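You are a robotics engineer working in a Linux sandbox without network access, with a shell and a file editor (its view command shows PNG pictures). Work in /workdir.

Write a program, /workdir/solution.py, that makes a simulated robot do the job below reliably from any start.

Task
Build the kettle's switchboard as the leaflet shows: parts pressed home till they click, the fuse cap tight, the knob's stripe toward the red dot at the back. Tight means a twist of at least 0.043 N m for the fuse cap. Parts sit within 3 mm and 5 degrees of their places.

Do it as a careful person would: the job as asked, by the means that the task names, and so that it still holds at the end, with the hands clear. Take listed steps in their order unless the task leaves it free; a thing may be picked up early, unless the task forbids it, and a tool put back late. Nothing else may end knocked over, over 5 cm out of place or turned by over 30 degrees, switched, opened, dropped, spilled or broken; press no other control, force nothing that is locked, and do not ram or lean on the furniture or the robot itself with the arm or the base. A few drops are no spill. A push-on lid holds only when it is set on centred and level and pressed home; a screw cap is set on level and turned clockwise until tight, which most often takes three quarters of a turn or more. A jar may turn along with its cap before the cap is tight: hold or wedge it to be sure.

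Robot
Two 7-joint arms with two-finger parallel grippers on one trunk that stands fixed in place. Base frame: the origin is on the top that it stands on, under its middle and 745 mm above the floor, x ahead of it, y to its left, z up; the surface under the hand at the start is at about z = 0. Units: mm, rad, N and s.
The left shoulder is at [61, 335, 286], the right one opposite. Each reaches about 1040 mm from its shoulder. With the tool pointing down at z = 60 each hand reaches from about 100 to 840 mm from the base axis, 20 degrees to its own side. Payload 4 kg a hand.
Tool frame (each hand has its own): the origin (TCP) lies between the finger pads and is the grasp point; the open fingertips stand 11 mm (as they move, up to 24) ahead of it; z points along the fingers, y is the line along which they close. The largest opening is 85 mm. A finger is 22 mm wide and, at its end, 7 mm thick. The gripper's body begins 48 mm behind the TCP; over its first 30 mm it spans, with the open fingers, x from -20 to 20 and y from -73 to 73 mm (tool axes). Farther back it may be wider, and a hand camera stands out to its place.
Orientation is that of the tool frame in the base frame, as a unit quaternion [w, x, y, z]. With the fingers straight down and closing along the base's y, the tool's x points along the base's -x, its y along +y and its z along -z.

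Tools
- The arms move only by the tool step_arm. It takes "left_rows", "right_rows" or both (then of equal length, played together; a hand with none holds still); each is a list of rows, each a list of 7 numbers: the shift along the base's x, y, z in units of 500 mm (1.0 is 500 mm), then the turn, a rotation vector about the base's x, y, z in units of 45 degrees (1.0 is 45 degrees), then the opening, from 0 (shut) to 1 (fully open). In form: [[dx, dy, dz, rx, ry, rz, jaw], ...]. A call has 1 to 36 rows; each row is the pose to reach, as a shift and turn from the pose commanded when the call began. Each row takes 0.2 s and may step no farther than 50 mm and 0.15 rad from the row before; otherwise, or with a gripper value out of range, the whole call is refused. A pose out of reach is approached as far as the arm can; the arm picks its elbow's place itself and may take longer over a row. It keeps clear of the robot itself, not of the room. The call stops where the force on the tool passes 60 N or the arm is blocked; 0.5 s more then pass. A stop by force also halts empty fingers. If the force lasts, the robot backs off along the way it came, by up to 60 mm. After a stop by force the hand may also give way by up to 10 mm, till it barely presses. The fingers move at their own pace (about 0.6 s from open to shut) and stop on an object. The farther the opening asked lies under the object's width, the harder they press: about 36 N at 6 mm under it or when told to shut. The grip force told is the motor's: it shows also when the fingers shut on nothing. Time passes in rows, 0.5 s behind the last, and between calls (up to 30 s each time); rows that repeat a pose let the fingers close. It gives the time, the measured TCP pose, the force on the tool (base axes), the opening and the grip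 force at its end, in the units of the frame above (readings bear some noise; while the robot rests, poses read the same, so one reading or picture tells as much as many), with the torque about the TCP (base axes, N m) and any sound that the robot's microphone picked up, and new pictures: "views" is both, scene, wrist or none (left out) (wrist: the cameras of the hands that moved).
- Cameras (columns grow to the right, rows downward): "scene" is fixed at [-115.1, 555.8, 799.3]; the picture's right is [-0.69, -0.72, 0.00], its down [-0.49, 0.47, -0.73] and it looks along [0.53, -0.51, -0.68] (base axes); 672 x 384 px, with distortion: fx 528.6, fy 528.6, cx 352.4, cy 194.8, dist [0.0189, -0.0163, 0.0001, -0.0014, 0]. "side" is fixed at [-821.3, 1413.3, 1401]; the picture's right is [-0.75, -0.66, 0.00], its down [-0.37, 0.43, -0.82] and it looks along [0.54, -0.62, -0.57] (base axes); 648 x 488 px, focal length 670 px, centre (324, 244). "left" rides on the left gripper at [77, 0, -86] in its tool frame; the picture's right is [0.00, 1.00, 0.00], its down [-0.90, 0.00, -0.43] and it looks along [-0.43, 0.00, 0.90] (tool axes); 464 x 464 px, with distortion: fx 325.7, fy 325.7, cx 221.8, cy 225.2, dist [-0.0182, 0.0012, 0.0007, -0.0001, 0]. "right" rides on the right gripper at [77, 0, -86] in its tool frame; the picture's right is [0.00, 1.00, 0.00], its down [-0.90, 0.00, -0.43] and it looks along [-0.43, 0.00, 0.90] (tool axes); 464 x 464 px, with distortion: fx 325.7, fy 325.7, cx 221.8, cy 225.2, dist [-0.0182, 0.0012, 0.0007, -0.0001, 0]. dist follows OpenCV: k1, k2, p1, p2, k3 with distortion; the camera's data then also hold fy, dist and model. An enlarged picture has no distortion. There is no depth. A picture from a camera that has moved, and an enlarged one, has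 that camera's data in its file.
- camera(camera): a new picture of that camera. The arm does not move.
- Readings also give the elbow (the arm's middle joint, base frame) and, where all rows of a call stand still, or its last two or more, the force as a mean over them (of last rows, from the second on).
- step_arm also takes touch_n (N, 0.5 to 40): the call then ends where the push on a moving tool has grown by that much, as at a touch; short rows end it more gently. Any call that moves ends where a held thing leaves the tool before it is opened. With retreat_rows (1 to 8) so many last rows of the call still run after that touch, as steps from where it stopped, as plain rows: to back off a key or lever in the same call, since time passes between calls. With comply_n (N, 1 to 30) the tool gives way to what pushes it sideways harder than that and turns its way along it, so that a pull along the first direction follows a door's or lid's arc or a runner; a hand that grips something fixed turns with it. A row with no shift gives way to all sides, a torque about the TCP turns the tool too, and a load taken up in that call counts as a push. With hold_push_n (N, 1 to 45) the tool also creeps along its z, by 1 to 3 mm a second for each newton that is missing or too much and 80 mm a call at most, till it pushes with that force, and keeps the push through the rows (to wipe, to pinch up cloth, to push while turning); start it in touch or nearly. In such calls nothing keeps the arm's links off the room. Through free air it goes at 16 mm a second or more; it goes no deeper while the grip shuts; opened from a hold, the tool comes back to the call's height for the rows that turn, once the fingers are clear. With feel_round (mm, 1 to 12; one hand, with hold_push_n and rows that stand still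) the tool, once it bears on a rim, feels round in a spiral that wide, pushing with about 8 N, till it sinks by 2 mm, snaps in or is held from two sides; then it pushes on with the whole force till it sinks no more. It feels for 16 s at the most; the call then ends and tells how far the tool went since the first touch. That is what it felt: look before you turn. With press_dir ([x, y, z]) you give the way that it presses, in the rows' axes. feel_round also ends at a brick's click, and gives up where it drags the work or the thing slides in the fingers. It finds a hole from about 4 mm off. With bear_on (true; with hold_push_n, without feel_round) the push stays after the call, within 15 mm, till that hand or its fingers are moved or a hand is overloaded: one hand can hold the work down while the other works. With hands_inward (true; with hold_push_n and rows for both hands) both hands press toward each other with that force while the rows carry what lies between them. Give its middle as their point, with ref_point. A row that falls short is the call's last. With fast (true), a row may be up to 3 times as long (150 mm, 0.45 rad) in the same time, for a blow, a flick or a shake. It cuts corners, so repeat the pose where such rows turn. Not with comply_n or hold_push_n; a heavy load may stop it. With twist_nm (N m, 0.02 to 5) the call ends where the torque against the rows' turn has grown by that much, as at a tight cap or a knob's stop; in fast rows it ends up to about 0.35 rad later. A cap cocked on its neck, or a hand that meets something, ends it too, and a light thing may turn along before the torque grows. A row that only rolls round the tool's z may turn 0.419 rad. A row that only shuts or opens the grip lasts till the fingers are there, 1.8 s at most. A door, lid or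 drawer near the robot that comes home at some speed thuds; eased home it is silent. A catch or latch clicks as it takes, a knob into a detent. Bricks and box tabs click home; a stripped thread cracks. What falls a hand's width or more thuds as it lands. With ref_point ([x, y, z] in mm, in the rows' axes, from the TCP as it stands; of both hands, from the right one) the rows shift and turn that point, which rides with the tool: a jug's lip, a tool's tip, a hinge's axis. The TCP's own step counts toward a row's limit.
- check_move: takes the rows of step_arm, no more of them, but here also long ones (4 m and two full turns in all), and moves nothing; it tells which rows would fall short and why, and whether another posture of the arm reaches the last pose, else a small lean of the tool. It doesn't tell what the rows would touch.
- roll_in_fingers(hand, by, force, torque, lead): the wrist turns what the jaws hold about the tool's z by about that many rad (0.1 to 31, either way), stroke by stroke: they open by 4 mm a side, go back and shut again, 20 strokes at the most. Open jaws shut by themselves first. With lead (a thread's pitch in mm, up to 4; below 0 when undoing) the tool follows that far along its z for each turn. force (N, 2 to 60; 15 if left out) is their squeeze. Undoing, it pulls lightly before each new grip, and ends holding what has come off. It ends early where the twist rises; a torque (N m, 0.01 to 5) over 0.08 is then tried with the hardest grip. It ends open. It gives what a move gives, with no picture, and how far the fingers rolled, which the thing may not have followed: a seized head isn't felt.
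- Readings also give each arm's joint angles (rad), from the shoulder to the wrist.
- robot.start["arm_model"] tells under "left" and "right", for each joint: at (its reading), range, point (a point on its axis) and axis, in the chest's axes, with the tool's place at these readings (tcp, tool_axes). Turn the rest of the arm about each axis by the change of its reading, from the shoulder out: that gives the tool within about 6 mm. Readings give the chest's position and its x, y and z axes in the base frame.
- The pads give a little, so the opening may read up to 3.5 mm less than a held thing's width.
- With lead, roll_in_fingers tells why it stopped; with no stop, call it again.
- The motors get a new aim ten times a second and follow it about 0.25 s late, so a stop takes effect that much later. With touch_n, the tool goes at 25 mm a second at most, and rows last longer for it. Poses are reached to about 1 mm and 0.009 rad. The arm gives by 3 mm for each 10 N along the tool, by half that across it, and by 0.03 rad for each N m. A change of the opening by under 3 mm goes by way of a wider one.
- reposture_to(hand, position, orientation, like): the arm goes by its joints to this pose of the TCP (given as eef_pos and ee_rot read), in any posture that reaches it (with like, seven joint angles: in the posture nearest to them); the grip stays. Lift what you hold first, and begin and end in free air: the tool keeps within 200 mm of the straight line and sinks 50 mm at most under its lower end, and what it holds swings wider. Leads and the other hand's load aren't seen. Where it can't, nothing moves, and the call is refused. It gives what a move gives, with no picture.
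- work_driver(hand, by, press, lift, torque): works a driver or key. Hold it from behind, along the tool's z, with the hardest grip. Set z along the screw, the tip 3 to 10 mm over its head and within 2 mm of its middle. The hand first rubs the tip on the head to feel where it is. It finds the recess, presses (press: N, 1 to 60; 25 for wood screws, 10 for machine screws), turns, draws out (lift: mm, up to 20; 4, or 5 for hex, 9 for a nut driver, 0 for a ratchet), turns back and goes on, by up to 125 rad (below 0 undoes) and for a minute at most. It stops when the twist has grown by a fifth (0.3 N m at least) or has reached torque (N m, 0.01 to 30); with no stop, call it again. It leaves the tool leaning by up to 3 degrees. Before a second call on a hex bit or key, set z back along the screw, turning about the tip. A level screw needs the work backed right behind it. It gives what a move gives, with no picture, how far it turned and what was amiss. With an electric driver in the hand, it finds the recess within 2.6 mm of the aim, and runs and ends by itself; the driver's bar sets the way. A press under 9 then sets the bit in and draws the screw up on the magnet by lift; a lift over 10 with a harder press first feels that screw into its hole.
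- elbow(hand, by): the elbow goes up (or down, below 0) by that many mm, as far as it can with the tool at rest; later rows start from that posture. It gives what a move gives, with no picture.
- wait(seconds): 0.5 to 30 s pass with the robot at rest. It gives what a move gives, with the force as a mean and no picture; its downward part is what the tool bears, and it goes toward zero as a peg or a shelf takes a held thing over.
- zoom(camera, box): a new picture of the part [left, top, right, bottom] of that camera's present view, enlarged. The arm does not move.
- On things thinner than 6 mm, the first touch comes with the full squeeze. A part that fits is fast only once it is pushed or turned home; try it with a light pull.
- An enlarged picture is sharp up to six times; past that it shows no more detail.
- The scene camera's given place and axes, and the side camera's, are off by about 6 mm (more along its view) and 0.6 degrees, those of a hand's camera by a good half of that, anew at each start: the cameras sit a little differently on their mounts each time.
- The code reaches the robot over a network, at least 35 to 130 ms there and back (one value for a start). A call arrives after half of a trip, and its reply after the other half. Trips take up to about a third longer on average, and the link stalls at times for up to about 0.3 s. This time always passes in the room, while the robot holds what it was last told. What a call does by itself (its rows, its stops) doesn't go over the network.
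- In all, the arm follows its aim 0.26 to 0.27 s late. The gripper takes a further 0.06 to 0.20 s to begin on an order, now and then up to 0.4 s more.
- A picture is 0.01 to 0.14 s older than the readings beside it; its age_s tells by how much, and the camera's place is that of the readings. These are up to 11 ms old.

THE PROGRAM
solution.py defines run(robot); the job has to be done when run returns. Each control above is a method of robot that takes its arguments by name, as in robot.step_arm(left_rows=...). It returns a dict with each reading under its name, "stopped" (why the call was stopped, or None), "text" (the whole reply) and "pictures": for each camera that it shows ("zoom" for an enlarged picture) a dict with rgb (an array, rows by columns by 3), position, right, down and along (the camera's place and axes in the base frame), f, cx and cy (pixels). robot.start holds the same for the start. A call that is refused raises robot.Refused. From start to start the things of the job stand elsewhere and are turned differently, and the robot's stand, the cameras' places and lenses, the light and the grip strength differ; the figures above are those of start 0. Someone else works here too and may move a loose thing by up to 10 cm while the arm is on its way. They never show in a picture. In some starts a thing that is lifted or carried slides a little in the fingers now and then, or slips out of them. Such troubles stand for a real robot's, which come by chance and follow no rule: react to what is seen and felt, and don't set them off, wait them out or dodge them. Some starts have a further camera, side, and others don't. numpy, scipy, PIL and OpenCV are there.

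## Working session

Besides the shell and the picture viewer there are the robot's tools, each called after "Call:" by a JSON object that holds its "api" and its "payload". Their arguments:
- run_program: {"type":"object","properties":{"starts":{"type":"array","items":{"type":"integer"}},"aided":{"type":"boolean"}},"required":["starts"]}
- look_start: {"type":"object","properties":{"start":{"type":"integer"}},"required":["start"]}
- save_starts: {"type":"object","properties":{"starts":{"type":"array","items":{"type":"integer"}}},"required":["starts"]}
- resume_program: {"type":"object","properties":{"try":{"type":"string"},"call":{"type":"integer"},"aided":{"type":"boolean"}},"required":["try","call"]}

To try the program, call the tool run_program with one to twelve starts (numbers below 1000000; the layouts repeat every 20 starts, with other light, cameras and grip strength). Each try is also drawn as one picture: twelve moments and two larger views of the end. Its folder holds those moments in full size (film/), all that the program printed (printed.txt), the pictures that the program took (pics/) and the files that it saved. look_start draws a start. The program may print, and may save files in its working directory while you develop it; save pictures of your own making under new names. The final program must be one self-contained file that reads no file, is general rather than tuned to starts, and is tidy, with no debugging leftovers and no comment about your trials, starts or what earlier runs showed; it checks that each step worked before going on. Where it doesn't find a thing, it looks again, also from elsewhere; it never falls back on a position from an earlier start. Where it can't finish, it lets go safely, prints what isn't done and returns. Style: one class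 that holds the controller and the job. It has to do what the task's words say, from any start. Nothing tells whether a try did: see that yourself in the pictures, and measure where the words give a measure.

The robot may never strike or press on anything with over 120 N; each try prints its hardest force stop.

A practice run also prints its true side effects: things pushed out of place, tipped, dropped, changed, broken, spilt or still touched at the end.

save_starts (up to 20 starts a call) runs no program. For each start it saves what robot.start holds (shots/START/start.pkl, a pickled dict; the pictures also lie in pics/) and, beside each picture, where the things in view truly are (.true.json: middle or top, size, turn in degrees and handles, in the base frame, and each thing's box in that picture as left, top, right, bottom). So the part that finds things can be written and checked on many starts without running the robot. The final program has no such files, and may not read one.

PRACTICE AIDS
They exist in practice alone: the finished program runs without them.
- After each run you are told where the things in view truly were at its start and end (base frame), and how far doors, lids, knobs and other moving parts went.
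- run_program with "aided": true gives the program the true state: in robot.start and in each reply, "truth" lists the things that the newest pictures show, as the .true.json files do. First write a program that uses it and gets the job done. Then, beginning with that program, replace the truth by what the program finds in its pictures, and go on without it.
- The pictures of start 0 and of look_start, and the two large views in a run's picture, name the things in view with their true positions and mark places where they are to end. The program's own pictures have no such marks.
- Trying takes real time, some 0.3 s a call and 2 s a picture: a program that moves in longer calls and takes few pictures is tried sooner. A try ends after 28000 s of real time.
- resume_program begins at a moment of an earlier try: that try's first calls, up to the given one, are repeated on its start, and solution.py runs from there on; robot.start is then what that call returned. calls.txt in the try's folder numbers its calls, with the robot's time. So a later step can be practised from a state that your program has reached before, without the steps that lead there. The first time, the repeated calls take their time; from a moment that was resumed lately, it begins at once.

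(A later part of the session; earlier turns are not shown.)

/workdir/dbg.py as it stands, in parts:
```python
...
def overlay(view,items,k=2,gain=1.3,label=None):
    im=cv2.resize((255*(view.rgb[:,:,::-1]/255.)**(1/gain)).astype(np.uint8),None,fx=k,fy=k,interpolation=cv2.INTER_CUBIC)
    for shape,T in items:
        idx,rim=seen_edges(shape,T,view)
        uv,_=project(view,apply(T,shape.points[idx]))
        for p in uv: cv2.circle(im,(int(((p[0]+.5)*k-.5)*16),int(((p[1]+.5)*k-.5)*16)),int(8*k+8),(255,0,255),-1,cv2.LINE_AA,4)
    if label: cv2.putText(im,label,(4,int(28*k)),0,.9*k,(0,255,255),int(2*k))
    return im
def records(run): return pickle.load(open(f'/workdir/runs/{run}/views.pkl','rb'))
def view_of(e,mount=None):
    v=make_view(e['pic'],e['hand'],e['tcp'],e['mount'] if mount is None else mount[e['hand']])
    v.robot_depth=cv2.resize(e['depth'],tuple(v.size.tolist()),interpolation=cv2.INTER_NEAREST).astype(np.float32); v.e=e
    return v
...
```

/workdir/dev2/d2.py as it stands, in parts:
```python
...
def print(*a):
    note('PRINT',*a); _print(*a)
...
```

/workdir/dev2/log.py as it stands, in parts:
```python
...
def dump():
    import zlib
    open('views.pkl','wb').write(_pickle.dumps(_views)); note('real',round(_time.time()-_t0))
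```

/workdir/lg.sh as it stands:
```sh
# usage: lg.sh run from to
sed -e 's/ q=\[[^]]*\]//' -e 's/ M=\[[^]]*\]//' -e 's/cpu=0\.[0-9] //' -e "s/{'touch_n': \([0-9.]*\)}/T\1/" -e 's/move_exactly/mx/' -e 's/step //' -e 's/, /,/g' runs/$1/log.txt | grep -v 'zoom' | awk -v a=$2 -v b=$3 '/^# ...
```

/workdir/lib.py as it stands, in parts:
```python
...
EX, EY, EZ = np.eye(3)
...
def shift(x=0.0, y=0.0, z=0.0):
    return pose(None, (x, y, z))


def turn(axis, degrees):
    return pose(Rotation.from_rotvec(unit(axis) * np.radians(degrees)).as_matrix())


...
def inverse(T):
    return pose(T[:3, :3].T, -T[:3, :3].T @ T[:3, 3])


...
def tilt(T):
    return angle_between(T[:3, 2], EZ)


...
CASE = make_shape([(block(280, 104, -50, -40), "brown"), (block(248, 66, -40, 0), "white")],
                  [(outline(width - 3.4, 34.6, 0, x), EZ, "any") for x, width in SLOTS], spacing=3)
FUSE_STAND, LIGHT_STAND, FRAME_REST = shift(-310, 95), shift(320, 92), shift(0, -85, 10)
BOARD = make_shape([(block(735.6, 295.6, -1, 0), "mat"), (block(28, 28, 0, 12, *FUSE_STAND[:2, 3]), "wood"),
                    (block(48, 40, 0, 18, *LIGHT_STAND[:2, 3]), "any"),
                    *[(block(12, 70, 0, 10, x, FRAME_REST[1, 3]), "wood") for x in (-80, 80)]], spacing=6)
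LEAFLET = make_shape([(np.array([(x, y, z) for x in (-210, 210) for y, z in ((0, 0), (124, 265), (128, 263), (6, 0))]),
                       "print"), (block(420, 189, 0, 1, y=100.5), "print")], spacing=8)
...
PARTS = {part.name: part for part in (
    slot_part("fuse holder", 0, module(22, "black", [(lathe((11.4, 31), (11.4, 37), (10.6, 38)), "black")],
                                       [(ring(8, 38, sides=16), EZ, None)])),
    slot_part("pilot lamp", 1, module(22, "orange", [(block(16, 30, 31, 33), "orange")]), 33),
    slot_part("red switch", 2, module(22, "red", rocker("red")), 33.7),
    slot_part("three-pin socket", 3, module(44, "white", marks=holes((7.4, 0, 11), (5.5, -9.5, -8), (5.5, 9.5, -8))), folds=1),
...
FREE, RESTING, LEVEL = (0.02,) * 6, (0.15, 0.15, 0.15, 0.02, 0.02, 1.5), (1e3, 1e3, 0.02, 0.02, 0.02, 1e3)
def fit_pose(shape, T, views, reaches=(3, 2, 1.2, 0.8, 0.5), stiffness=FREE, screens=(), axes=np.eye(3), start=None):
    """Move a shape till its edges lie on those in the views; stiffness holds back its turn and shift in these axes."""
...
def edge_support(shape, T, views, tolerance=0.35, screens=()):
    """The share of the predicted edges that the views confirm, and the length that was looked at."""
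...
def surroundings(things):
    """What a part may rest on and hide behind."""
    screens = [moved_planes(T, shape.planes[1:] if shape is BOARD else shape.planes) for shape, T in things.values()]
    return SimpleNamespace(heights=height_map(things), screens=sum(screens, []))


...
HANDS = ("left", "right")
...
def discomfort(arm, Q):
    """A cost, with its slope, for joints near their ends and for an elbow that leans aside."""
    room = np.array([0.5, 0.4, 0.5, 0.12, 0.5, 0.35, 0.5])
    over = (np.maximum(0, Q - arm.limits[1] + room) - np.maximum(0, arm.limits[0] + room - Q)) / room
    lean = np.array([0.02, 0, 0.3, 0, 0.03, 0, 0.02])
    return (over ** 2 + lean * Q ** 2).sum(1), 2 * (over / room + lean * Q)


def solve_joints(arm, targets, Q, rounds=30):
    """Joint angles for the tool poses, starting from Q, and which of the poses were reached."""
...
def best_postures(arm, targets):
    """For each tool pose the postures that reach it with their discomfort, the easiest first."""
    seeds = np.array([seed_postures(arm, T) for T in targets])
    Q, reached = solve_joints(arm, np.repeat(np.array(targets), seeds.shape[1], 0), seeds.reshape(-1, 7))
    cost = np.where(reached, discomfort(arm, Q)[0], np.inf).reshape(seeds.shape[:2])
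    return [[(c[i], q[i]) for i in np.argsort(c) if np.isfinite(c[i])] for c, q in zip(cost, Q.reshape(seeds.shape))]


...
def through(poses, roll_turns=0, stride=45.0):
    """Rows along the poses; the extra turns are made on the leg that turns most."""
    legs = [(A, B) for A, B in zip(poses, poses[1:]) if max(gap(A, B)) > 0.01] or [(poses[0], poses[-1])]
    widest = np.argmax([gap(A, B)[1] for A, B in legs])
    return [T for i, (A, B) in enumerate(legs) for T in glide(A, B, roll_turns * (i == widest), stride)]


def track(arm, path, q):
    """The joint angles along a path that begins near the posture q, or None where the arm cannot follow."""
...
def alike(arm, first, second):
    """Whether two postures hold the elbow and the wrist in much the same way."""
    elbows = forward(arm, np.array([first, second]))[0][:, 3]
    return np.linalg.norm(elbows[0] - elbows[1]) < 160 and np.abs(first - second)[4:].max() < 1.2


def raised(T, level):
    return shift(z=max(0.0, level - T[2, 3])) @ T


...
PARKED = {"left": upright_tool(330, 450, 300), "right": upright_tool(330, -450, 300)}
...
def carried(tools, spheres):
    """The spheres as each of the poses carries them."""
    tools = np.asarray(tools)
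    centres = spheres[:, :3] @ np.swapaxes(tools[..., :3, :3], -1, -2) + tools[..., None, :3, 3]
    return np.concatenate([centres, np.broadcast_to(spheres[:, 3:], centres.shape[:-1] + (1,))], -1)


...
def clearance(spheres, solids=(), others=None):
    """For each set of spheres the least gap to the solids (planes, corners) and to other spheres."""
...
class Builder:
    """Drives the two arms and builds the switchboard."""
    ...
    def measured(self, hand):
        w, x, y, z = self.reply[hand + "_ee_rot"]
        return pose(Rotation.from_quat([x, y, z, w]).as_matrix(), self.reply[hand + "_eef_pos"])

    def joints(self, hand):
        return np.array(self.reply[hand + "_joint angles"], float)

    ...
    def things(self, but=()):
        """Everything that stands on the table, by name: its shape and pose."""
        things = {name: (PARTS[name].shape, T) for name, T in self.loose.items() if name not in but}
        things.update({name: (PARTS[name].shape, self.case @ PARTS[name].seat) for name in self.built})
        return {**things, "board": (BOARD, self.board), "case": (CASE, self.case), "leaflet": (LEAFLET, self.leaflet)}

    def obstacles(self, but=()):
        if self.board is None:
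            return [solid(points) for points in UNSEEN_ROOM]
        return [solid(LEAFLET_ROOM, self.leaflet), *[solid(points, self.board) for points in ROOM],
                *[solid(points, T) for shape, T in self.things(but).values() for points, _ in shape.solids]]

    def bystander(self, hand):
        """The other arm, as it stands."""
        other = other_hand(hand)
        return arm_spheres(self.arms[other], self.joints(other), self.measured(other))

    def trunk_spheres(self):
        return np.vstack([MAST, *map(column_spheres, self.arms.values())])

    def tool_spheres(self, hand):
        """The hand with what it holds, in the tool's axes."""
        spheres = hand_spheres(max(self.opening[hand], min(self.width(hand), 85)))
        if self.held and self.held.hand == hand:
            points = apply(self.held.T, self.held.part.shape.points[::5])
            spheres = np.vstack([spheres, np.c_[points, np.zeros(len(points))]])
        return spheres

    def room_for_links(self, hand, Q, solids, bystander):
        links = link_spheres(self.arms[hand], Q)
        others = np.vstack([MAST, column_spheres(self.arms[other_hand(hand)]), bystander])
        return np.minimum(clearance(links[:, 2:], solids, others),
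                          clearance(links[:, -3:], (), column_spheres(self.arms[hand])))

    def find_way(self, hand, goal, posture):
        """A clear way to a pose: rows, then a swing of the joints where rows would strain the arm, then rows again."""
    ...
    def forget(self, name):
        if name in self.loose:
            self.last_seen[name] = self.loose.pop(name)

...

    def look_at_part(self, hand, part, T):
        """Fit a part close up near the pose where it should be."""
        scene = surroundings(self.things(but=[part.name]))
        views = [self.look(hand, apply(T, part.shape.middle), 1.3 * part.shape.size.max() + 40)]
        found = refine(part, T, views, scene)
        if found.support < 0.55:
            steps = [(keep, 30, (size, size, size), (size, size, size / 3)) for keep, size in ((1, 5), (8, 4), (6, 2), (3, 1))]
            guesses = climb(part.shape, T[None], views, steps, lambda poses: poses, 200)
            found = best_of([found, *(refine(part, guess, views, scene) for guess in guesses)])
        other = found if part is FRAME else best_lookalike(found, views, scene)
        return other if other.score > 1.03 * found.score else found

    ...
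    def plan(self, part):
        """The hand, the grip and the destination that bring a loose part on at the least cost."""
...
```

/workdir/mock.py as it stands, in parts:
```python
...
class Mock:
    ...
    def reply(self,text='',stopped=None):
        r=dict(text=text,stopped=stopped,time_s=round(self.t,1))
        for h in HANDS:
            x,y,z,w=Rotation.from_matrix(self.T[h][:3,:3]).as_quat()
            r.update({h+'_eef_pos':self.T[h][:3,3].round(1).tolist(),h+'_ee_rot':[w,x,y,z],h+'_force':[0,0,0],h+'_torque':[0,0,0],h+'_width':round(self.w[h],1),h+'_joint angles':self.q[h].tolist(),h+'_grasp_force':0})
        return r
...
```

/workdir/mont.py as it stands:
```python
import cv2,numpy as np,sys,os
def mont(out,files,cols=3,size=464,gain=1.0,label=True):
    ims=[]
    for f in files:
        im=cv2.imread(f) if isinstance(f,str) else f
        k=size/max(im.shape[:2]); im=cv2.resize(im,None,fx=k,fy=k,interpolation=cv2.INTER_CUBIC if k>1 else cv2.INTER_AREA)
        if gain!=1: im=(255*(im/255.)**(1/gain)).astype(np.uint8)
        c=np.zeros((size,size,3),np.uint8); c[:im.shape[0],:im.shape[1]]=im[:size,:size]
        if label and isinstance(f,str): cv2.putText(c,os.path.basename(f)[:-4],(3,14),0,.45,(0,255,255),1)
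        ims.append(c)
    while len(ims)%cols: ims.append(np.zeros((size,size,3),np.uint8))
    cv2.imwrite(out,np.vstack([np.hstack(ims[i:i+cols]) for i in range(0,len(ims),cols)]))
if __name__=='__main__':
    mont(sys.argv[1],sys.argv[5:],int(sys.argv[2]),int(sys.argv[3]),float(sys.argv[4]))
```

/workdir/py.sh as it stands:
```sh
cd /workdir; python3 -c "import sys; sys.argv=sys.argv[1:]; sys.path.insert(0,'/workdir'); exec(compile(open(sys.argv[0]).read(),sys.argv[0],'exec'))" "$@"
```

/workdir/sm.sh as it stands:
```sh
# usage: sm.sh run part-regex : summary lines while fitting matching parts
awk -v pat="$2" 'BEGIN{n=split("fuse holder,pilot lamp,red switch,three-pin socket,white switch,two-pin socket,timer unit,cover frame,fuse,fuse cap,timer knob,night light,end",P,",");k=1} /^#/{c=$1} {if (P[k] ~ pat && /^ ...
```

```bash
cd /workdir && cat > st.py <<'EOF'
from dbg import *
import lib,re
def state(run,R,v):
    s=int(run.split('start')[1]); st=pickle.load(open(f'/workdir/shots/{s%20}/start.pkl','rb'))
    b=Builder(SimpleNamespace(start=st,Refused=ValueError))
    l=[x for x in open(f'/workdir/runs/{run}/log.txt') if x.startswith('>> survey')][0]
    P=[shift(*eval(a))@turn(EZ,float(y)) for a,y in re.findall(r'(\[.*?\]) tilt \S+ yaw (\S+)',l)]
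    e=R[v]; b.board,b.leaflet=P[0],P[2]; b.case=e['case']; b.loose=dict(e['loose']); b.built=list(e['built'])
    b.reply=dict(st)
    for h in HANDS: put(b,h,PARKED[h])
    return b
def put(b,h,T,q=None):
    q=best_postures(b.arms[h],[T])[0][0][1] if q is None else solve_joints(b.arms[h],T[None],np.array(q)[None],8)[0][0]
    x,y,z,w=Rotation.from_matrix(T[:3,:3]).as_quat()
    b.reply.update({h+'_eef_pos':T[:3,3].tolist(),h+'_ee_rot':[w,x,y,z],h+'_joint angles':q.tolist()}); b.aim[h]=T
def _p(T): return f"{np.round(T[:3,3]).tolist()} tilt {tilt(T):.0f} yaw {np.degrees(np.arctan2(T[1,0],T[0,0])):.0f}"
EOF
cat > /tmp/w1.py <<'EOF'
from st import *
from st import _p
for run,name in (('022_start5','red switch'),('022_start7','pilot lamp'),('022_start10','fuse holder')):
    R=records(run)
    v=[i for i,e in enumerate(R) if e['who']=='look_at_part' and len(e['built'])==list(PARTS).index(name)][0]
    b=state(run,R,v); part=PARTS[name]; del R
    p=b.plan(part); h=p.hand
    tool=b.loose[name]@p.grasp
    put(b,h,shift(z=30)@tool,p.first_posture); b.opening[h]=0; b.reply[h+'_width']=p.width
    b.held=SimpleNamespace(hand=h,part=part,T=inverse(p.grasp)); b.forget(name)
    goal=(shift(z=42-part.seat[2,3])@b.case@p.goal.seat if p.goal.seat is not None else shift(z=35)@p.goal.T)@p.grasp
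    print(run,h,_p(b.aim[h]),'->',_p(goal),b.joints(h),p.second_posture)
    print(b.find_way(h,goal,p.second_posture) is not None)
    pickle.dump((b.reply,b.aim,b.board,b.case,b.leaflet,b.loose,b.built,b.held.T,name,h,goal,p.second_posture,int(run.split('start')[1])),open(f'/tmp/way_{run}.pkl','wb'))
    solids,by=b.obstacles(),b.bystander(h); sph=b.tool_spheres(h); others=np.vstack([b.trunk_spheres(),by]); arm=b.arms[h]
    for level in (0,130,170,230,300):
        A,B=raised(b.aim[h],level),raised(goal,level)
        for turns in (0,-1,1):
            path=through([b.aim[h],A,B,goal],turns); Q=track(arm,path,b.joints(h))
            print(level,turns,'tool',np.round(clearance(carried(path,sph),solids,others)).astype(int).tolist()[:30], None if Q is None else (alike(arm,Q[-1],p.second_posture),Q[-1].round(1),b.room_for_links(h,Q,solids,by).min().round(),discomfort(arm,Q)[0].max().round(2)))
EOF
sh py.sh /tmp/w1.py
```

```text
022_start5 left [301.0, -286.0, 80.0] tilt 180 yaw -109 -> [331.0, -61.0, 142.0] tilt 180 yaw -90 [ 1.181  1.053 -0.043  0.86   0.04   1.229  0.681] [ 0.925  0.578 -0.057  1.662  0.04   0.903  0.566]
False
0 0 tool [-2, 1, 11, 21, 32, 29] (np.True_, array([ 1. ,  0.6, -0. ,  1.7,  0. ,  0.9,  0.6]), np.float32(40.0), np.float64(0.04))
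0 -1 tool [18, 20, 19, 12, 7, 2, -4, -7, -8, -7, -6, -4, -3, -2, -1, 1, 2, 3, 5, 6, 7, 8, 10, 11, 12, 14, 15, 16, 17, 19] None
0 1 tool [19, 16, 10, 4, 3, -1, -5, -7, -7, -6, -4, -3, -1, 0, 2, 3, 5, 6, 7, 9, 10, 12, 13, 15, 16, 17, 19, 20, 22, 23] None
130 0 tool [21, 9, 32, 34, 36, 38, 39, 29] (np.True_, array([ 1. ,  0.6, -0. ,  1.7,  0. ,  0.9,  0.6]), np.float32(40.0), np.float64(0.04))
130 -1 tool [21, 9, 11, 17, 24, 29, 30, 32, 32, 32, 33, 33, 33, 33, 34, 34, 34, 34, 35, 35, 35, 35, 36, 36, 36, 36, 36, 37, 37, 37] None
130 1 tool [21, 9, 16, 25, 31, 32, 32, 32, 32, 33, 33, 33, 33, 34, 34, 34, 34, 35, 35, 35, 36, 36, 36, 36, 37, 37, 37, 37, 38, 38] None
170 0 tool [19, 5, 3, 38, 40, 40, 40, 40, 40, 29] (np.True_, array([ 1. ,  0.6, -0. ,  1.7,  0. ,  0.9,  0.6]), np.float32(40.0), np.float64(0.04))
170 -1 tool [19, 5, 3, 6, 12, 14, 18, 24, 29, 34, 40, 40, 40, 40, 40, 40, 40, 40, 40, 40, 40, 40, 40, 40, 40, 40, 40, 40, 40, 40] None
170 1 tool [19, 5, 3, 11, 21, 32, 40, 40, 40, 40, 40, 40, 40, 40, 40, 40, 40, 40, 40, 40, 40, 40, 40, 40, 40, 40, 40, 40, 40, 40] None
230 0 tool [14, 3, 10, 10, 34, 40, 40, 40, 40, 40, 40, 29] (np.True_, array([ 0.9,  0.6, -0. ,  1.7,  0. ,  0.9,  0.6]), np.float32(40.0), np.float64(0.04))
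230 -1 tool [14, 3, 10, 10, 4, 0, 0, 4, 12, 22, 35, 40, 40, 40, 40, 40, 40, 40, 40, 40, 40, 40, 40, 40, 40, 40, 40, 40, 40, 40] None
230 1 tool [14, 3, 10, 10, 24, 38, 40, 40, 40, 40, 40, 40, 40, 40, 40, 40, 40, 40, 40, 40, 40, 40, 40, 40, 40, 40, 40, 40, 40, 40] None
300 0 tool [11, 3, 10, 18, 34, 40, 40, 40, 40, 40, 40, 40, 40, 40, 29] None
300 -1 tool [11, 3, 10, 18, 34, 30, 27, 27, 31, 39, 40, 40, 40, 40, 40, 40, 40, 40, 40, 40, 40, 40, 40, 40, 40, 40, 40, 40, 40, 40] None
300 1 tool [11, 3, 10, 18, 34, 40, 40, 40, 40, 40, 40, 40, 40, 40, 40, 40, 40, 40, 40, 40, 40, 40, 40, 40, 40, 40, 40, 40, 40, 40] None
022_start7 right [333.0, -288.0, 80.0] tilt 180 yaw -65 -> [380.0, 111.0, 142.0] tilt 180 yaw 90 [ 0.287  0.369  0.176  2.372 -0.159  0.411 -1.106] [ 0.898  0.714 -0.077  1.393  0.059  1.036  0.585]
True
0 0 tool [16, 12, 8, 8, 10, 19, 21, 23, 8, 11, 14, 17, 20, 23, 27, 30, 33, 36, 28, 24] (np.True_, array([ 0.8,  0.7, -0.3,  1.4,  0.2,  1.1,  0.5]), np.float32(40.0), np.float64(0.04))
0 -1 tool [19, 19, 17, 16, 14, 13, 12, 12, 12, 11, 10, 8, 8, 9, 10, 11, 17, 16, 17, 18, 19, 20, 21, 22, 23, 21, 16, 11, 8, 9] None
0 1 tool [19, 17, 15, 11, 9, 10, 13, 18, 21, 23, 19, 9, 11, 13, 16, 18, 21, 23, 25, 28, 30, 32, 35, 31, 29, 24] None
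130 0 tool [32, 40, 40, 40, 40, 40, 40, 40, 40, 35, 36, 36, 37, 37, 38, 39, 39, 40, 40, 39, 31, 24] (np.True_, array([ 0.8,  0.7, -0.3,  1.4,  0.2,  1.1,  0.5]), np.float32(40.0), np.float64(0.04))
130 -1 tool [32, 40, 40, 40, 40, 40, 40, 40, 40, 40, 40, 40, 40, 40, 40, 40, 40, 40, 40, 40, 40, 40, 40, 40, 40, 36, 35, 35, 35, 35] None
130 1 tool [32, 40, 40, 40, 40, 40, 40, 40, 40, 40, 40, 36, 35, 36, 36, 37, 37, 38, 38, 38, 39, 39, 40, 40, 40, 31, 31, 24] None
170 0 tool [32, 40, 40, 40, 40, 40, 40, 40, 40, 40, 40, 40, 40, 40, 40, 40, 40, 40, 40, 40, 40, 40, 40, 24] (np.True_, array([ 0.8,  0.7, -0.2,  1.4,  0.2,  1.1,  0.5]), np.float32(40.0), np.float64(0.04))
170 -1 tool [32, 40, 40, 40, 40, 40, 40, 40, 40, 40, 40, 40, 40, 40, 40, 40, 40, 40, 40, 40, 40, 40, 40, 40, 40, 40, 40, 40, 40, 40] None
170 1 tool [32, 40, 40, 40, 40, 40, 40, 40, 40, 40, 40, 40, 40, 40, 40, 40, 40, 40, 40, 40, 40, 40, 40, 40, 40, 40, 40, 40, 40, 24] None
230 0 tool [37, 40, 40, 40, 40, 40, 40, 40, 40, 40, 40, 40, 40, 40, 40, 40, 40, 40, 40, 40, 40, 40, 40, 40, 40, 24] (np.True_, array([ 0.9,  0.7, -0.2,  1.4,  0.1,  1.1,  0.5]), np.float32(40.0), np.float64(0.04))
230 -1 tool [37, 40, 40, 40, 40, 40, 40, 40, 40, 40, 40, 40, 40, 40, 40, 40, 40, 40, 40, 40, 40, 40, 40, 40, 40, 40, 40, 40, 40, 40] None
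230 1 tool [37, 40, 40, 40, 40, 40, 40, 40, 40, 40, 40, 40, 40, 40, 40, 40, 40, 40, 40, 40, 40, 40, 40, 40, 40, 40, 40, 40, 40, 40] None
300 0 tool [40, 40, 40, 40, 40, 40, 40, 40, 40, 40, 40, 40, 40, 40, 40, 40, 40, 40, 40, 40, 40, 40, 40, 40, 40, 40, 40, 40, 24] (np.True_, array([ 0.9,  0.7, -0.1,  1.4,  0.1,  1.1,  0.6]), np.float32(40.0), np.float64(0.04))
300 -1 tool [40, 40, 40, 40, 40, 40, 40, 40, 40, 40, 40, 40, 40, 40, 40, 40, 40, 40, 40, 40, 40, 40, 40, 40, 40, 40, 40, 40, 40, 40] None
300 1 tool [40, 40, 40, 40, 40, 40, 40, 40, 40, 40, 40, 40, 40, 40, 40, 40, 40, 40, 40, 40, 40, 40, 40, 40, 40, 40, 40, 40, 40, 40] None
022_start10 left [507.0, 83.0, 64.0] tilt 128 yaw 55 -> [272.0, 339.0, 60.0] tilt 135 yaw 90 [-0.003  0.86  -0.034  2.025 -1.572  0.846  0.248] [ 0.709  0.782 -0.189  2.275 -2.379 -0.944 -0.045]
False
0 0 tool [28, 19, 15, 14, 13, 14, 3, 4, 7, 5, 9, 25, 29] (np.False_, array([ 1.4,  0.9,  0.9,  2.4, -0.1,  0.6, -2.1]), np.float32(40.0), np.float64(0.36))
0 -1 tool [19, 27, 28, 28, 27, 26, 26, 20, 18, 16, 16, 15, 14, 13, 13, 13, 13, 13, 13, 13, 14, 14, 14, 14, 14, 12, 8, 4, 3, 2] None
0 1 tool [16, 21, 25, 23, 23, 22, 21, 21, 21, 20, 20, 18, 17, 17, 18, 18, 18, 17, 16, 15, 14, 14, 14, 8, 6, 3, 3, 2, 4, 9] (np.False_, array([ 0.3,  0.9, -0.7,  2.3,  1. ,  1.2,  2.8]), np.float32(40.0), np.float64(0.57))
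130 0 tool [11, 11, 34, 40, 40, 40, 40, 40, 40, 40, 40, 40, 40, 40, 40, 40, 29] (np.False_, array([ 1.2,  0.8,  0.5,  2.4,  0.4,  0.6, -2.6]), np.float32(40.0), np.float64(0.27))
130 -1 tool [11, 11, 19, 27, 33, 37, 40, 40, 40, 40, 40, 40, 40, 40, 40, 40, 40, 40, 40, 40, 40, 40, 40, 40, 40, 40, 40, 40, 40, 40] None
130 1 tool [11, 11, 16, 21, 26, 31, 36, 40, 40, 40, 40, 40, 40, 40, 40, 40, 40, 40, 40, 40, 40, 40, 40, 40, 40, 40, 40, 40, 40, 40] (np.False_, array([ 0.2,  1. , -0.9,  2.3,  1.1,  1.4,  2.7]), np.float32(40.0), np.float64(1.01))
170 0 tool [11, 11, 11, 34, 40, 40, 40, 40, 40, 40, 40, 40, 40, 40, 40, 40, 40, 40, 29] (np.False_, array([ 1.2,  0.8,  0.5,  2.4,  0.4,  0.6, -2.6]), np.float32(40.0), np.float64(0.29))
170 -1 tool [11, 11, 11, 19, 27, 33, 38, 40, 40, 40, 40, 40, 40, 40, 40, 40, 40, 40, 40, 40, 40, 40, 40, 40, 40, 40, 40, 40, 40, 40] None
170 1 tool [11, 11, 11, 16, 21, 26, 31, 36, 40, 40, 40, 40, 40, 40, 40, 40, 40, 40, 40, 40, 40, 40, 40, 40, 40, 40, 40, 40, 40, 40] None
230 0 tool [11, 11, 11, 20, 38, 40, 40, 40, 40, 40, 40, 40, 40, 40, 40, 40, 40, 40, 40, 40, 29] (np.False_, array([ 1.2,  0.8,  0.5,  2.4,  0.4,  0.6, -2.6]), np.float32(40.0), np.float64(0.34))
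230 -1 tool [11, 11, 11, 20, 24, 29, 35, 40, 40, 40, 40, 40, 40, 40, 40, 40, 40, 40, 40, 40, 40, 40, 40, 40, 40, 40, 40, 40, 40, 40] None
230 1 tool [11, 11, 11, 20, 26, 31, 37, 40, 40, 40, 40, 40, 40, 40, 40, 40, 40, 40, 40, 40, 40, 40, 40, 40, 40, 40, 40, 40, 40, 40] None
300 0 tool [11, 11, 11, 17, 31, 40, 40, 40, 40, 40, 40, 40, 40, 40, 40, 40, 40, 40, 40, 40, 40, 40, 40, 40, 29] (np.False_, array([ 1.2,  0.8,  0.5,  2.4,  0.4,  0.6, -2.6]), np.float32(40.0), np.float64(0.36))
300 -1 tool [11, 11, 11, 17, 31, 40, 40, 40, 40, 40, 40, 40, 40, 40, 40, 40, 40, 40, 40, 40, 40, 40, 40, 40, 40, 40, 40, 40, 40, 40] None
300 1 tool [11, 11, 11, 17, 31, 40, 40, 40, 40, 40, 40, 40, 40, 40, 40, 40, 40, 40, 40, 40, 40, 40, 40, 40, 40, 40, 40, 40, 40, 40] None
```

```bash
cd /workdir && for r in 5 7 9 10 15; do awk -v r=$r '{for(i=1;i<=NF;i++) if($i ~ /^cpu=/) s+=substr($i,5)} /^real/{t=$2} /^#/{n++} /zoom/{z++} END{print r,"cpu",s,"real",t,"calls",n,"zooms",z}' runs/022_start$r/log.txt; done; sh sm.sh 022_start5 '^fuse$' 200 | grep -v "search"; echo; sh sm.sh 022_start7 '^fuse$' 200| grep -v "search"
```

```text
5 cpu 187 real 2673 calls 591 zooms 296
7 cpu 202.3 real 2172 calls 364 zooms 148
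9 cpu 192.5 real 2673 calls 507 zooms 207
10 cpu 112.9 real 1355 calls 154 zooms 86
15 cpu 194.4 real 2513 calls 420 zooms 147
#397 plan fuse right cost 0.95 w 6 spare 18 grasp [0.0,0.0,46.32] r[0.0,0.0,-30.0] slant 0 seat [330.7,-9.9,58.3] tilt 0.0 yaw -89.9
#399 look_at_part fuse sup 0.72 col 0.10 [385.4,199.9,9.0] tilt 0.0 yaw -88.4 moved [1.8 0.9]
#399 PRINT Trouble with the fuse: it is no longer where it was.
#464 PRINT Trouble with the fuse: it does not go home.
#505 PRINT Trouble with the fuse: it does not go home.
#546 PRINT Trouble with the fuse: it does not go home.
#591 PRINT Trouble with the fuse: it does not go home.
#591 PRINT dev limit

#301 plan fuse left cost 0.89 w 6 spare 18 grasp [0.0,0.0,46.32] r[-0.0,-0.0,-90.0] slant 0 seat [380.5,140.8,58.3] tilt 0.0 yaw -120.1
#303 look_at_part fuse sup 0.70 col 0.12 [435.2,350.1,9.0] tilt 0.0 yaw -90.0 moved [0.9 0.1]
#303 PRINT Trouble with the fuse: it is no longer where it was.
#311 plan fuse left cost 0.89 w 6 spare 18 grasp [0.0,0.0,46.32] r[-0.0,-0.0,-90.0] slant 0 seat [380.5,140.8,58.3] tilt 0.0 yaw -120.1
#313 look_at_part fuse sup 0.69 col 0.16 [434.8,350.3,9.0] tilt 0.0 yaw -89.5 moved [0.3 0.5]
#313 PRINT Trouble with the fuse: it is no longer where it was.
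#322 plan fuse left cost 0.89 w 6 spare 18 grasp [0.0,0.0,46.32] r[-0.0,-0.0,-90.0] slant 0 seat [380.5,140.8,58.3] tilt 0.0 yaw -120.1
#324 look_at_part fuse sup 0.69 col 0.14 [435.2,349.8,9.0] tilt 0.0 yaw -89.8 moved [0.2 0.1]
#324 PRINT Trouble with the fuse: it is no longer where it was.
#332 plan fuse left cost 0.89 w 6 spare 18 grasp [0.0,0.0,46.32] r[-0.0,-0.0,-90.0] slant 0 seat [380.5,140.8,58.3] tilt 0.0 yaw -120.1
#334 look_at_part fuse sup 0.67 col 0.14 [434.8,349.9,9.0] tilt 0.0 yaw -89.8 moved [0.5 0.3]
#334 PRINT Trouble with the fuse: it is no longer where it was.
#342 plan fuse left cost 0.89 w 6 spare 18 grasp [0.0,0.0,46.32] r[-0.0,-0.0,-90.0] slant 0 seat [380.5,140.8,58.3] tilt 0.0 yaw -120.1
#344 look_at_part fuse sup 0.59 col 0.35 [427.3,350.1,7.8] tilt 8.3 yaw -90.1 moved [7.5 8.3]
#350 sight_held [-1.79,0.04,-46.27] r[0.8,0.8,90.0] sure False at [381.6,140.4,100.5] tilt 1.0 yaw -120.1
#354 sight_held [-3.04,0.04,-53.6] r[12.8,12.8,89.5] sure False at [381.1,140.9,72.7] tilt 15.1 yaw -119.3
#364 PRINT Trouble with the fuse: it does not go home.
#364 PRINT dev limit
```

```bash
cd /workdir && cat mont.py; cat > /tmp/f1.py <<'EOF'
from dbg import *
F=PARTS['fuse']
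ims=[]
for run,ns in (('022_start7',(303,344,350,354)),('022_start9',None),('022_start15',None)):
    R=records(run)
    for e in R:
        if len(e['built'])==8 and e['who'] in('look_at_part','sight','confirm') and (ns is None or e['n'] in ns) and e['point'] is not None:
            v=view_of(e); ims.append(overlay(v,[],1,1.3,f"{run[4:]} {e['n']} {e['who'][:6]}"))
print(len(ims))
mont(ims[:12],4,'/tmp/m.png')
EOF
sh py.sh /tmp/f1.py
```

```text
import cv2,numpy as np,sys,os
def mont(out,files,cols=3,size=464,gain=1.0,label=True):
    ims=[]
    for f in files:
        im=cv2.imread(f) if isinstance(f,str) else f
        k=size/max(im.shape[:2]); im=cv2.resize(im,None,fx=k,fy=k,interpolation=cv2.INTER_CUBIC if k>1 else cv2.INTER_AREA)
        if gain!=1: im=(255*(im/255.)**(1/gain)).astype(np.uint8)
        c=np.zeros((size,size,3),np.uint8); c[:im.shape[0],:im.shape[1]]=im[:size,:size]
        if label and isinstance(f,str): cv2.putText(c,os.path.basename(f)[:-4],(3,14),0,.45,(0,255,255),1)
        ims.append(c)
    while len(ims)%cols: ims.append(np.zeros((size,size,3),np.uint8))
    cv2.imwrite(out,np.vstack([np.hstack(ims[i:i+cols]) for i in range(0,len(ims),cols)]))
if __name__=='__main__':
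    mont(sys.argv[1],sys.argv[5:],int(sys.argv[2]),int(sys.argv[3]),float(sys.argv[4]))
14Traceback (most recent call last):
  File "<string>", line 1, in <module>
    import sys; sys.argv=sys.argv[1:]; sys.path.insert(0,'/workdir'); exec(compile(open(sys.argv[0]).read(),sys.argv[0],'exec'))
                                                                      ~~~~^^^^^^^^^^^^^^^^^^^^^^^^^^^^^^^^^^^^^^^^^^^^^^^^^^^^^^
  File "/tmp/f1.py", line 10, in <module>
    mont(ims[:12],4,'/tmp/m.png')
    ~~~~^^^^^^^^^^^^^^^^^^^^^^^^^
  File "/workdir/mont.py", line 4, in mont
    for f in files:
             ^^^^^
TypeError: 'int' object is not iterable
```

```bash
cd /workdir && sed -i "s|mont(ims\[:12\],4,'/tmp/m.png')|mont('/tmp/m.png',ims[:15],5,330)|" /tmp/f1.py && sh py.sh /tmp/f1.py
```

```text
14
```

View /tmp/m.png

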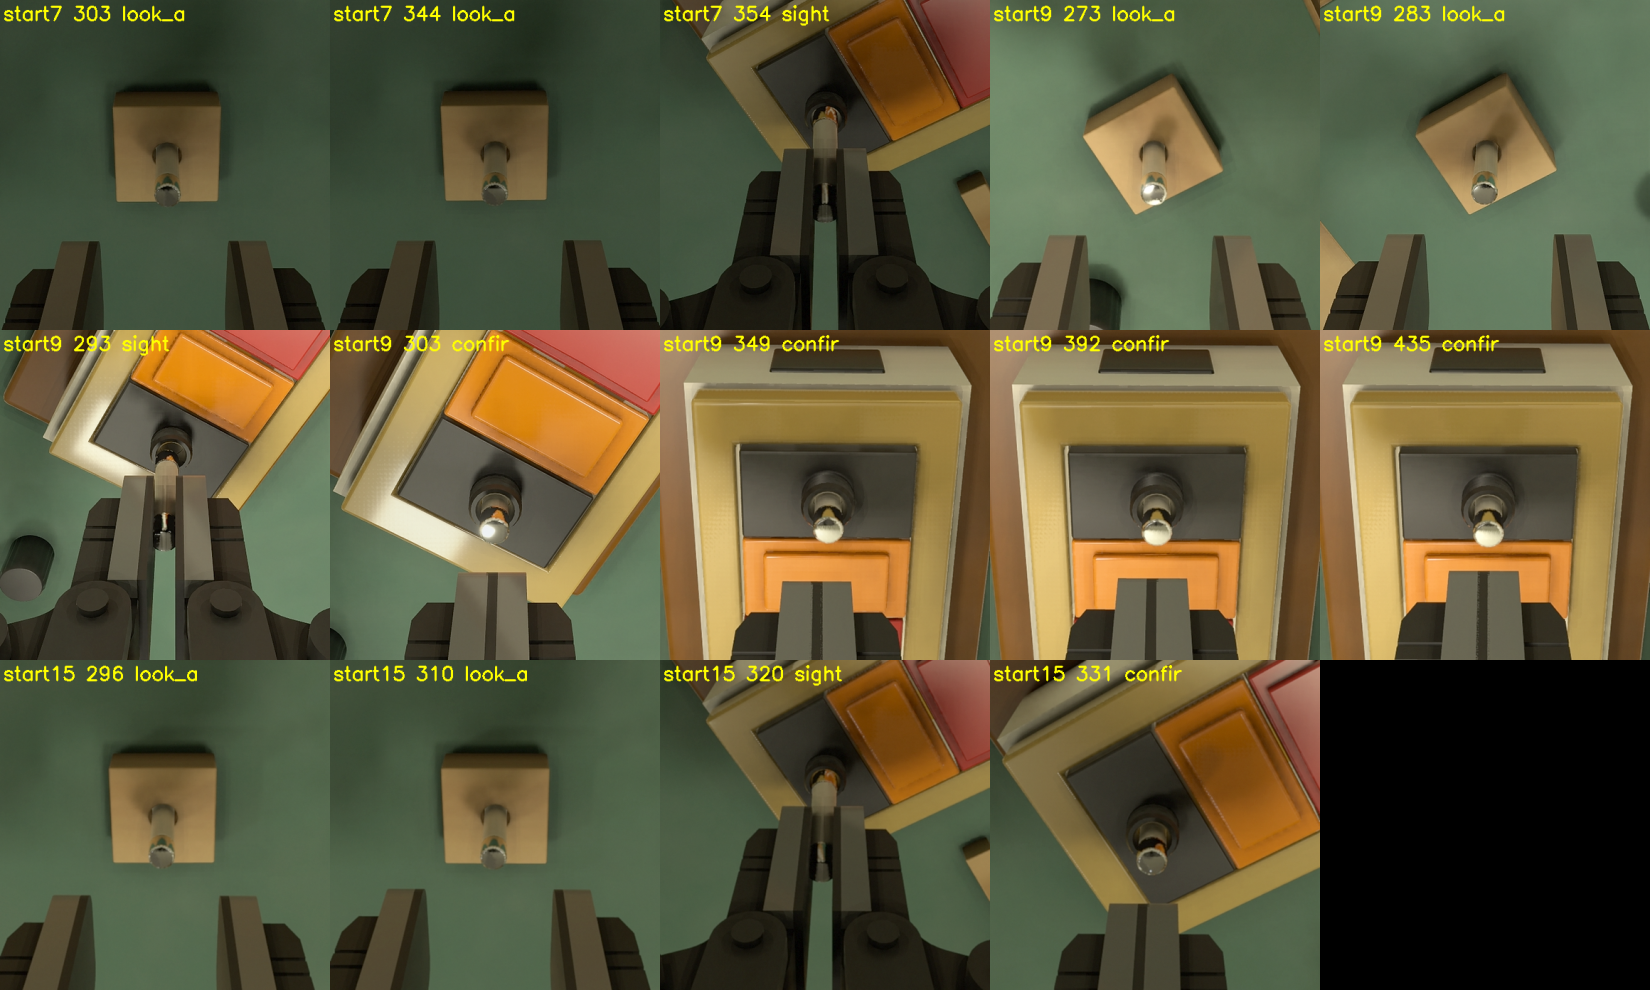

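```bash
cd /workdir && sh lg.sh 022_start5 397 464 200 | grep -v "travel\|scan" | cut -c1-250; grep -n "check_places" runs/022_start5/log.txt | sed -n 1,40p | tail -22; grep ">> search fuse" runs/022_start5/log.txt | cut -c1-600
```

```text
>> look_at_part fuse sup 0.72 col 0.10 [385.4,199.9,9.0] tilt 0.0 yaw -88.4 moved [1.8 0.9]
PRINT Trouble with the fuse: it is no longer where it was.
#400 t=705.0 right 4 back_off<recover  p=[384.2,200.5,143.5] F=[-0.7,0.7,0.0] w=23.5  e=[-0.0,-0.8,-1.8]
>> search fuse night light [409.5,-516.8,-0.0] tilt 0.0 yaw -159.8; timer knob [404.5,-335.0,9.0] tilt 0.0 yaw -53.1; fuse cap [257.2,209.4,9.0] tilt 0.0 yaw 138.3; fuse [328.3,-10.6,52.3] tilt 0.0 ya
#460 t=812.2 right 3 stand_over<press  p=[331.2,-9.5,126.9] F=[0.1,-0.2,0.1] w=0.0  e=[0.5,0.4,0.4]
#461 t=814.9 right 9 feel_way<press T4 p=[329.9,-9.8,107.6] F=[-0.1,-1.0,-1.6] w=0.0  e=[-0.8,0.1,0.1]
#462 t=816.3 right 3 press<advance  p=[331.7,-9.1,125.6] F=[-0.2,1.2,-0.2] w=0.0  e=[1.0,0.8,-0.9]
#463 t=818.9 right 9 feel_way<press T6.0 p=[331.1,-10.6,107.9] F=[-0.1,-0.2,0.4] w=0.0  e=[0.4,-0.7,0.4]
#464 t=820.4 right 3 press<advance  p=[330.8,-10.1,126.5] F=[0.4,0.0,-0.3] w=0.0  e=[0.1,-0.2,-0.0]
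PRINT Trouble with the fuse: it does not go home.
489:#403 cpu=0.0 zoom left v196 check_places [385. 201.  27.] 90
493:#407 cpu=0.0 zoom left v199 check_places [385. 201.  27.] 90
509:#423 cpu=0.0 zoom left v207 check_places [385. 201.  27.] 90
513:#427 cpu=0.0 zoom left v210 check_places [385. 201.  27.] 90
514:#428 cpu=0.1 zoom left v211 check_places [331. -10.  70.] 90
518:#432 cpu=0.0 zoom left v214 check_places [385. 201.  27.] 90
519:#433 cpu=0.0 zoom left v215 check_places [331. -10.  70.] 90
556:#468 cpu=0.0 zoom left v233 check_places [385. 201.  27.] 90
565:#477 cpu=0.0 zoom left v237 check_places [385. 201.  27.] 90
569:#481 cpu=0.0 zoom left v240 check_places [385. 201.  27.] 90
573:#485 cpu=0.0 zoom left v243 check_places [331. -10.  70.] 90
583:#495 cpu=0.0 zoom right v248 check_places [331. -10.  70.] 90
599:#509 cpu=0.0 zoom left v253 check_places [385. 201.  27.] 90
608:#518 cpu=0.0 zoom left v257 check_places [385. 201.  27.] 90
613:#523 cpu=0.0 zoom left v261 check_places [385. 201.  27.] 90
616:#526 cpu=0.0 zoom left v263 check_places [331. -10.  70.] 90
626:#536 cpu=0.0 zoom right v268 check_places [331. -10.  70.] 90
642:#550 cpu=0.0 zoom left v273 check_places [385. 201.  27.] 90
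651:#559 cpu=0.0 zoom left v277 check_places [385. 201.  27.] 90
656:#564 cpu=0.0 zoom left v281 check_places [385. 201.  27.] 90
662:#570 cpu=0.0 zoom left v286 check_places [331. -10.  70.] 90
674:#582 cpu=0.0 zoom right v293 check_places [331. -10.  70.] 90
>> search fuse holder cover frame [198.1, -112.1, 19.4] tilt 25.6 yaw -91.2; timer unit [311.9, -344.6, 9.0] tilt 0.0 yaw -61.3; three-pin socket [178.8, 163.4, 9.0] tilt 0.0 yaw -111.6; two-pin socket [178.9, 230.9, 9.0] tilt 0.0 yaw 177.4; fuse holder [78.4, 105.8, -0.0] tilt 0.0 yaw 34.5; night light [409.5, -516.8, -0.0] tilt 0.0 yaw -159.8; white switch [187.2, 86.6, 9.0] tilt 0.0 yaw -175.0; red switch [303.3, -279.5, 9.0] tilt 0.0 yaw -108.6; pilot lamp [190.3, -336.4, 9.0] tilt 0.0 yaw -38.2; timer knob [404.5, -335.0, 9.0] tilt 0.0 yaw -53.1; fuse cap [257.2, 209.4, 9.0] tilt 0.0 yaw 
>> search fuse night light [409.5, -516.8, -0.0] tilt 0.0 yaw -159.8; timer knob [404.5, -335.0, 9.0] tilt 0.0 yaw -53.1; fuse cap [257.2, 209.4, 9.0] tilt 0.0 yaw 138.3; fuse [384.2, 201.3, 9.0] tilt 0.0 yaw -89.2
>> search fuse night light [409.5, -516.8, -0.0] tilt 0.0 yaw -159.8; timer knob [404.5, -335.0, 9.0] tilt 0.0 yaw -53.1; fuse cap [257.2, 209.4, 9.0] tilt 0.0 yaw 138.3; fuse [328.3, -10.6, 52.3] tilt 0.0 yaw -89.9
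>> search fuse night light [409.5, -516.8, -0.0] tilt 0.0 yaw -159.8; timer knob [404.5, -335.0, 9.0] tilt 0.0 yaw -53.1; fuse cap [257.2, 209.4, 9.0] tilt 0.0 yaw 138.3; fuse [330.7, -10.8, 52.3] tilt 0.0 yaw -89.6
>> search fuse night light [409.5, -516.8, -0.0] tilt 0.0 yaw -159.8; timer knob [404.5, -335.0, 9.0] tilt 0.0 yaw -53.1; fuse cap [257.2, 209.4, 9.0] tilt 0.0 yaw 138.3; fuse [330.0, -11.2, 52.3] tilt 0.0 yaw -89.6
>> search fuse night light [409.5, -516.8, -0.0] tilt 0.0 yaw -159.8; timer knob [404.5, -335.0, 9.0] tilt 0.0 yaw -53.1; fuse cap [257.2, 209.4, 9.0] tilt 0.0 yaw 138.3; fuse [330.2, -11.3, 52.3] tilt 0.0 yaw -89.4
```

```bash
cd /workdir && cat > /tmp/f2.py <<'EOF'
from st import *
F=PARTS['fuse']; out=[]
for run in ('022_start5','022_start7','022_start9','022_start15'):
    R=records(run); mats={}
    for i,e in enumerate(R):
        if e['who'] in('check_places','confirm','look_at_part') and e['point'] is not None:
            b=state(run,R,i)
            stand=b.board@FUSE_STAND; seat=b.case@F.seat
            at='stand' if np.linalg.norm((e['point']-stand[:3,3])[:2])<9 else 'seat' if np.linalg.norm((e['point']-seat[:3,3])[:2])<9 and len(e['built'])==8 else None
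            if not at: continue
            t=[t for t in e['truth'] if t['name']=='fuse']
            t=t[0] if t else None
            out.append((run,e,at,b.things(but=['fuse']),stand,seat,t))
    del R
pickle.dump([(r,e,at,{k:T for k,(s,T) in th.items()},a,b_,t) for r,e,at,th,a,b_,t in out],open('/tmp/fuse.pkl','wb'))
print(len(out),out[0][-1])
EOF
sh py.sh /tmp/f2.py
cat > /tmp/f3.py <<'EOF'
from dbg import *
F=PARTS['fuse']; SH={**{k:p.shape for k,p in PARTS.items()},'board':BOARD,'case':CASE,'leaflet':LEAFLET}
ims=[]
for r,e,at,th,stand,seat,t in pickle.load(open('/tmp/fuse.pkl','rb')):
    v=view_of(e); scene=surroundings({k:(SH[k],T) for k,T in th.items()})
    T0=stand if at=='stand' else seat
    res=[]
    for h in ([0] if at=='stand' else np.arange(0,22.7,4)):
        T=fit_pose(F.shape,shift(z=h)@T0,[v],(2.5,1.5,1,.7),LEVEL,scene.screens)
        res.append((*edge_support(F.shape,T,[v],.5,scene.screens),h,T))
    s,l,h,T=max(res,key=lambda x:x[0])
    tp=np.array(t['middle'] if t and 'middle' in t else t['top'] if t else [0,0,0])
    here=np.linalg.norm((tp-T0[:3,3])[:2])<5
    print(r[4:],e['n'],e['who'][:5],at,'HERE' if here else '-',f"sup {s:.2f} len {l:.0f} h {h} off {(T-T0)[:2,3].round(1)} true {(tp-T0[:3,3]).round(1) if here else ''} dist {np.linalg.norm(v.T[:3,3]-T0[:3,3]):.0f}")
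    if at=='seat' and not here: ims.append(overlay(v,[(F.shape,T)],1,1.3,f"{e['n']} {s:.2f}"))
mont('/tmp/m.png',ims[:10],5,330)
EOF
sh py.sh /tmp/f3.py
```

```text
67 {'name': 'fuse', 'centre': [385.0, 200.0, 27.0], 'size': [6.0, 6.0, 35.0], 'yaw': -90.0, 'tilt': 0, 'foot_top_z': [9.0, 44.0]}Traceback (most recent call last):
  File "<string>", line 1, in <module>
    import sys; sys.argv=sys.argv[1:]; sys.path.insert(0,'/workdir'); exec(compile(open(sys.argv[0]).read(),sys.argv[0],'exec'))
                                                                      ~~~~^^^^^^^^^^^^^^^^^^^^^^^^^^^^^^^^^^^^^^^^^^^^^^^^^^^^^^
  File "/tmp/f3.py", line 12, in <module>
    tp=np.array(t['middle'] if t and 'middle' in t else t['top'] if t else [0,0,0])
                                                        ~^^^^^^^
KeyError: 'top'
```

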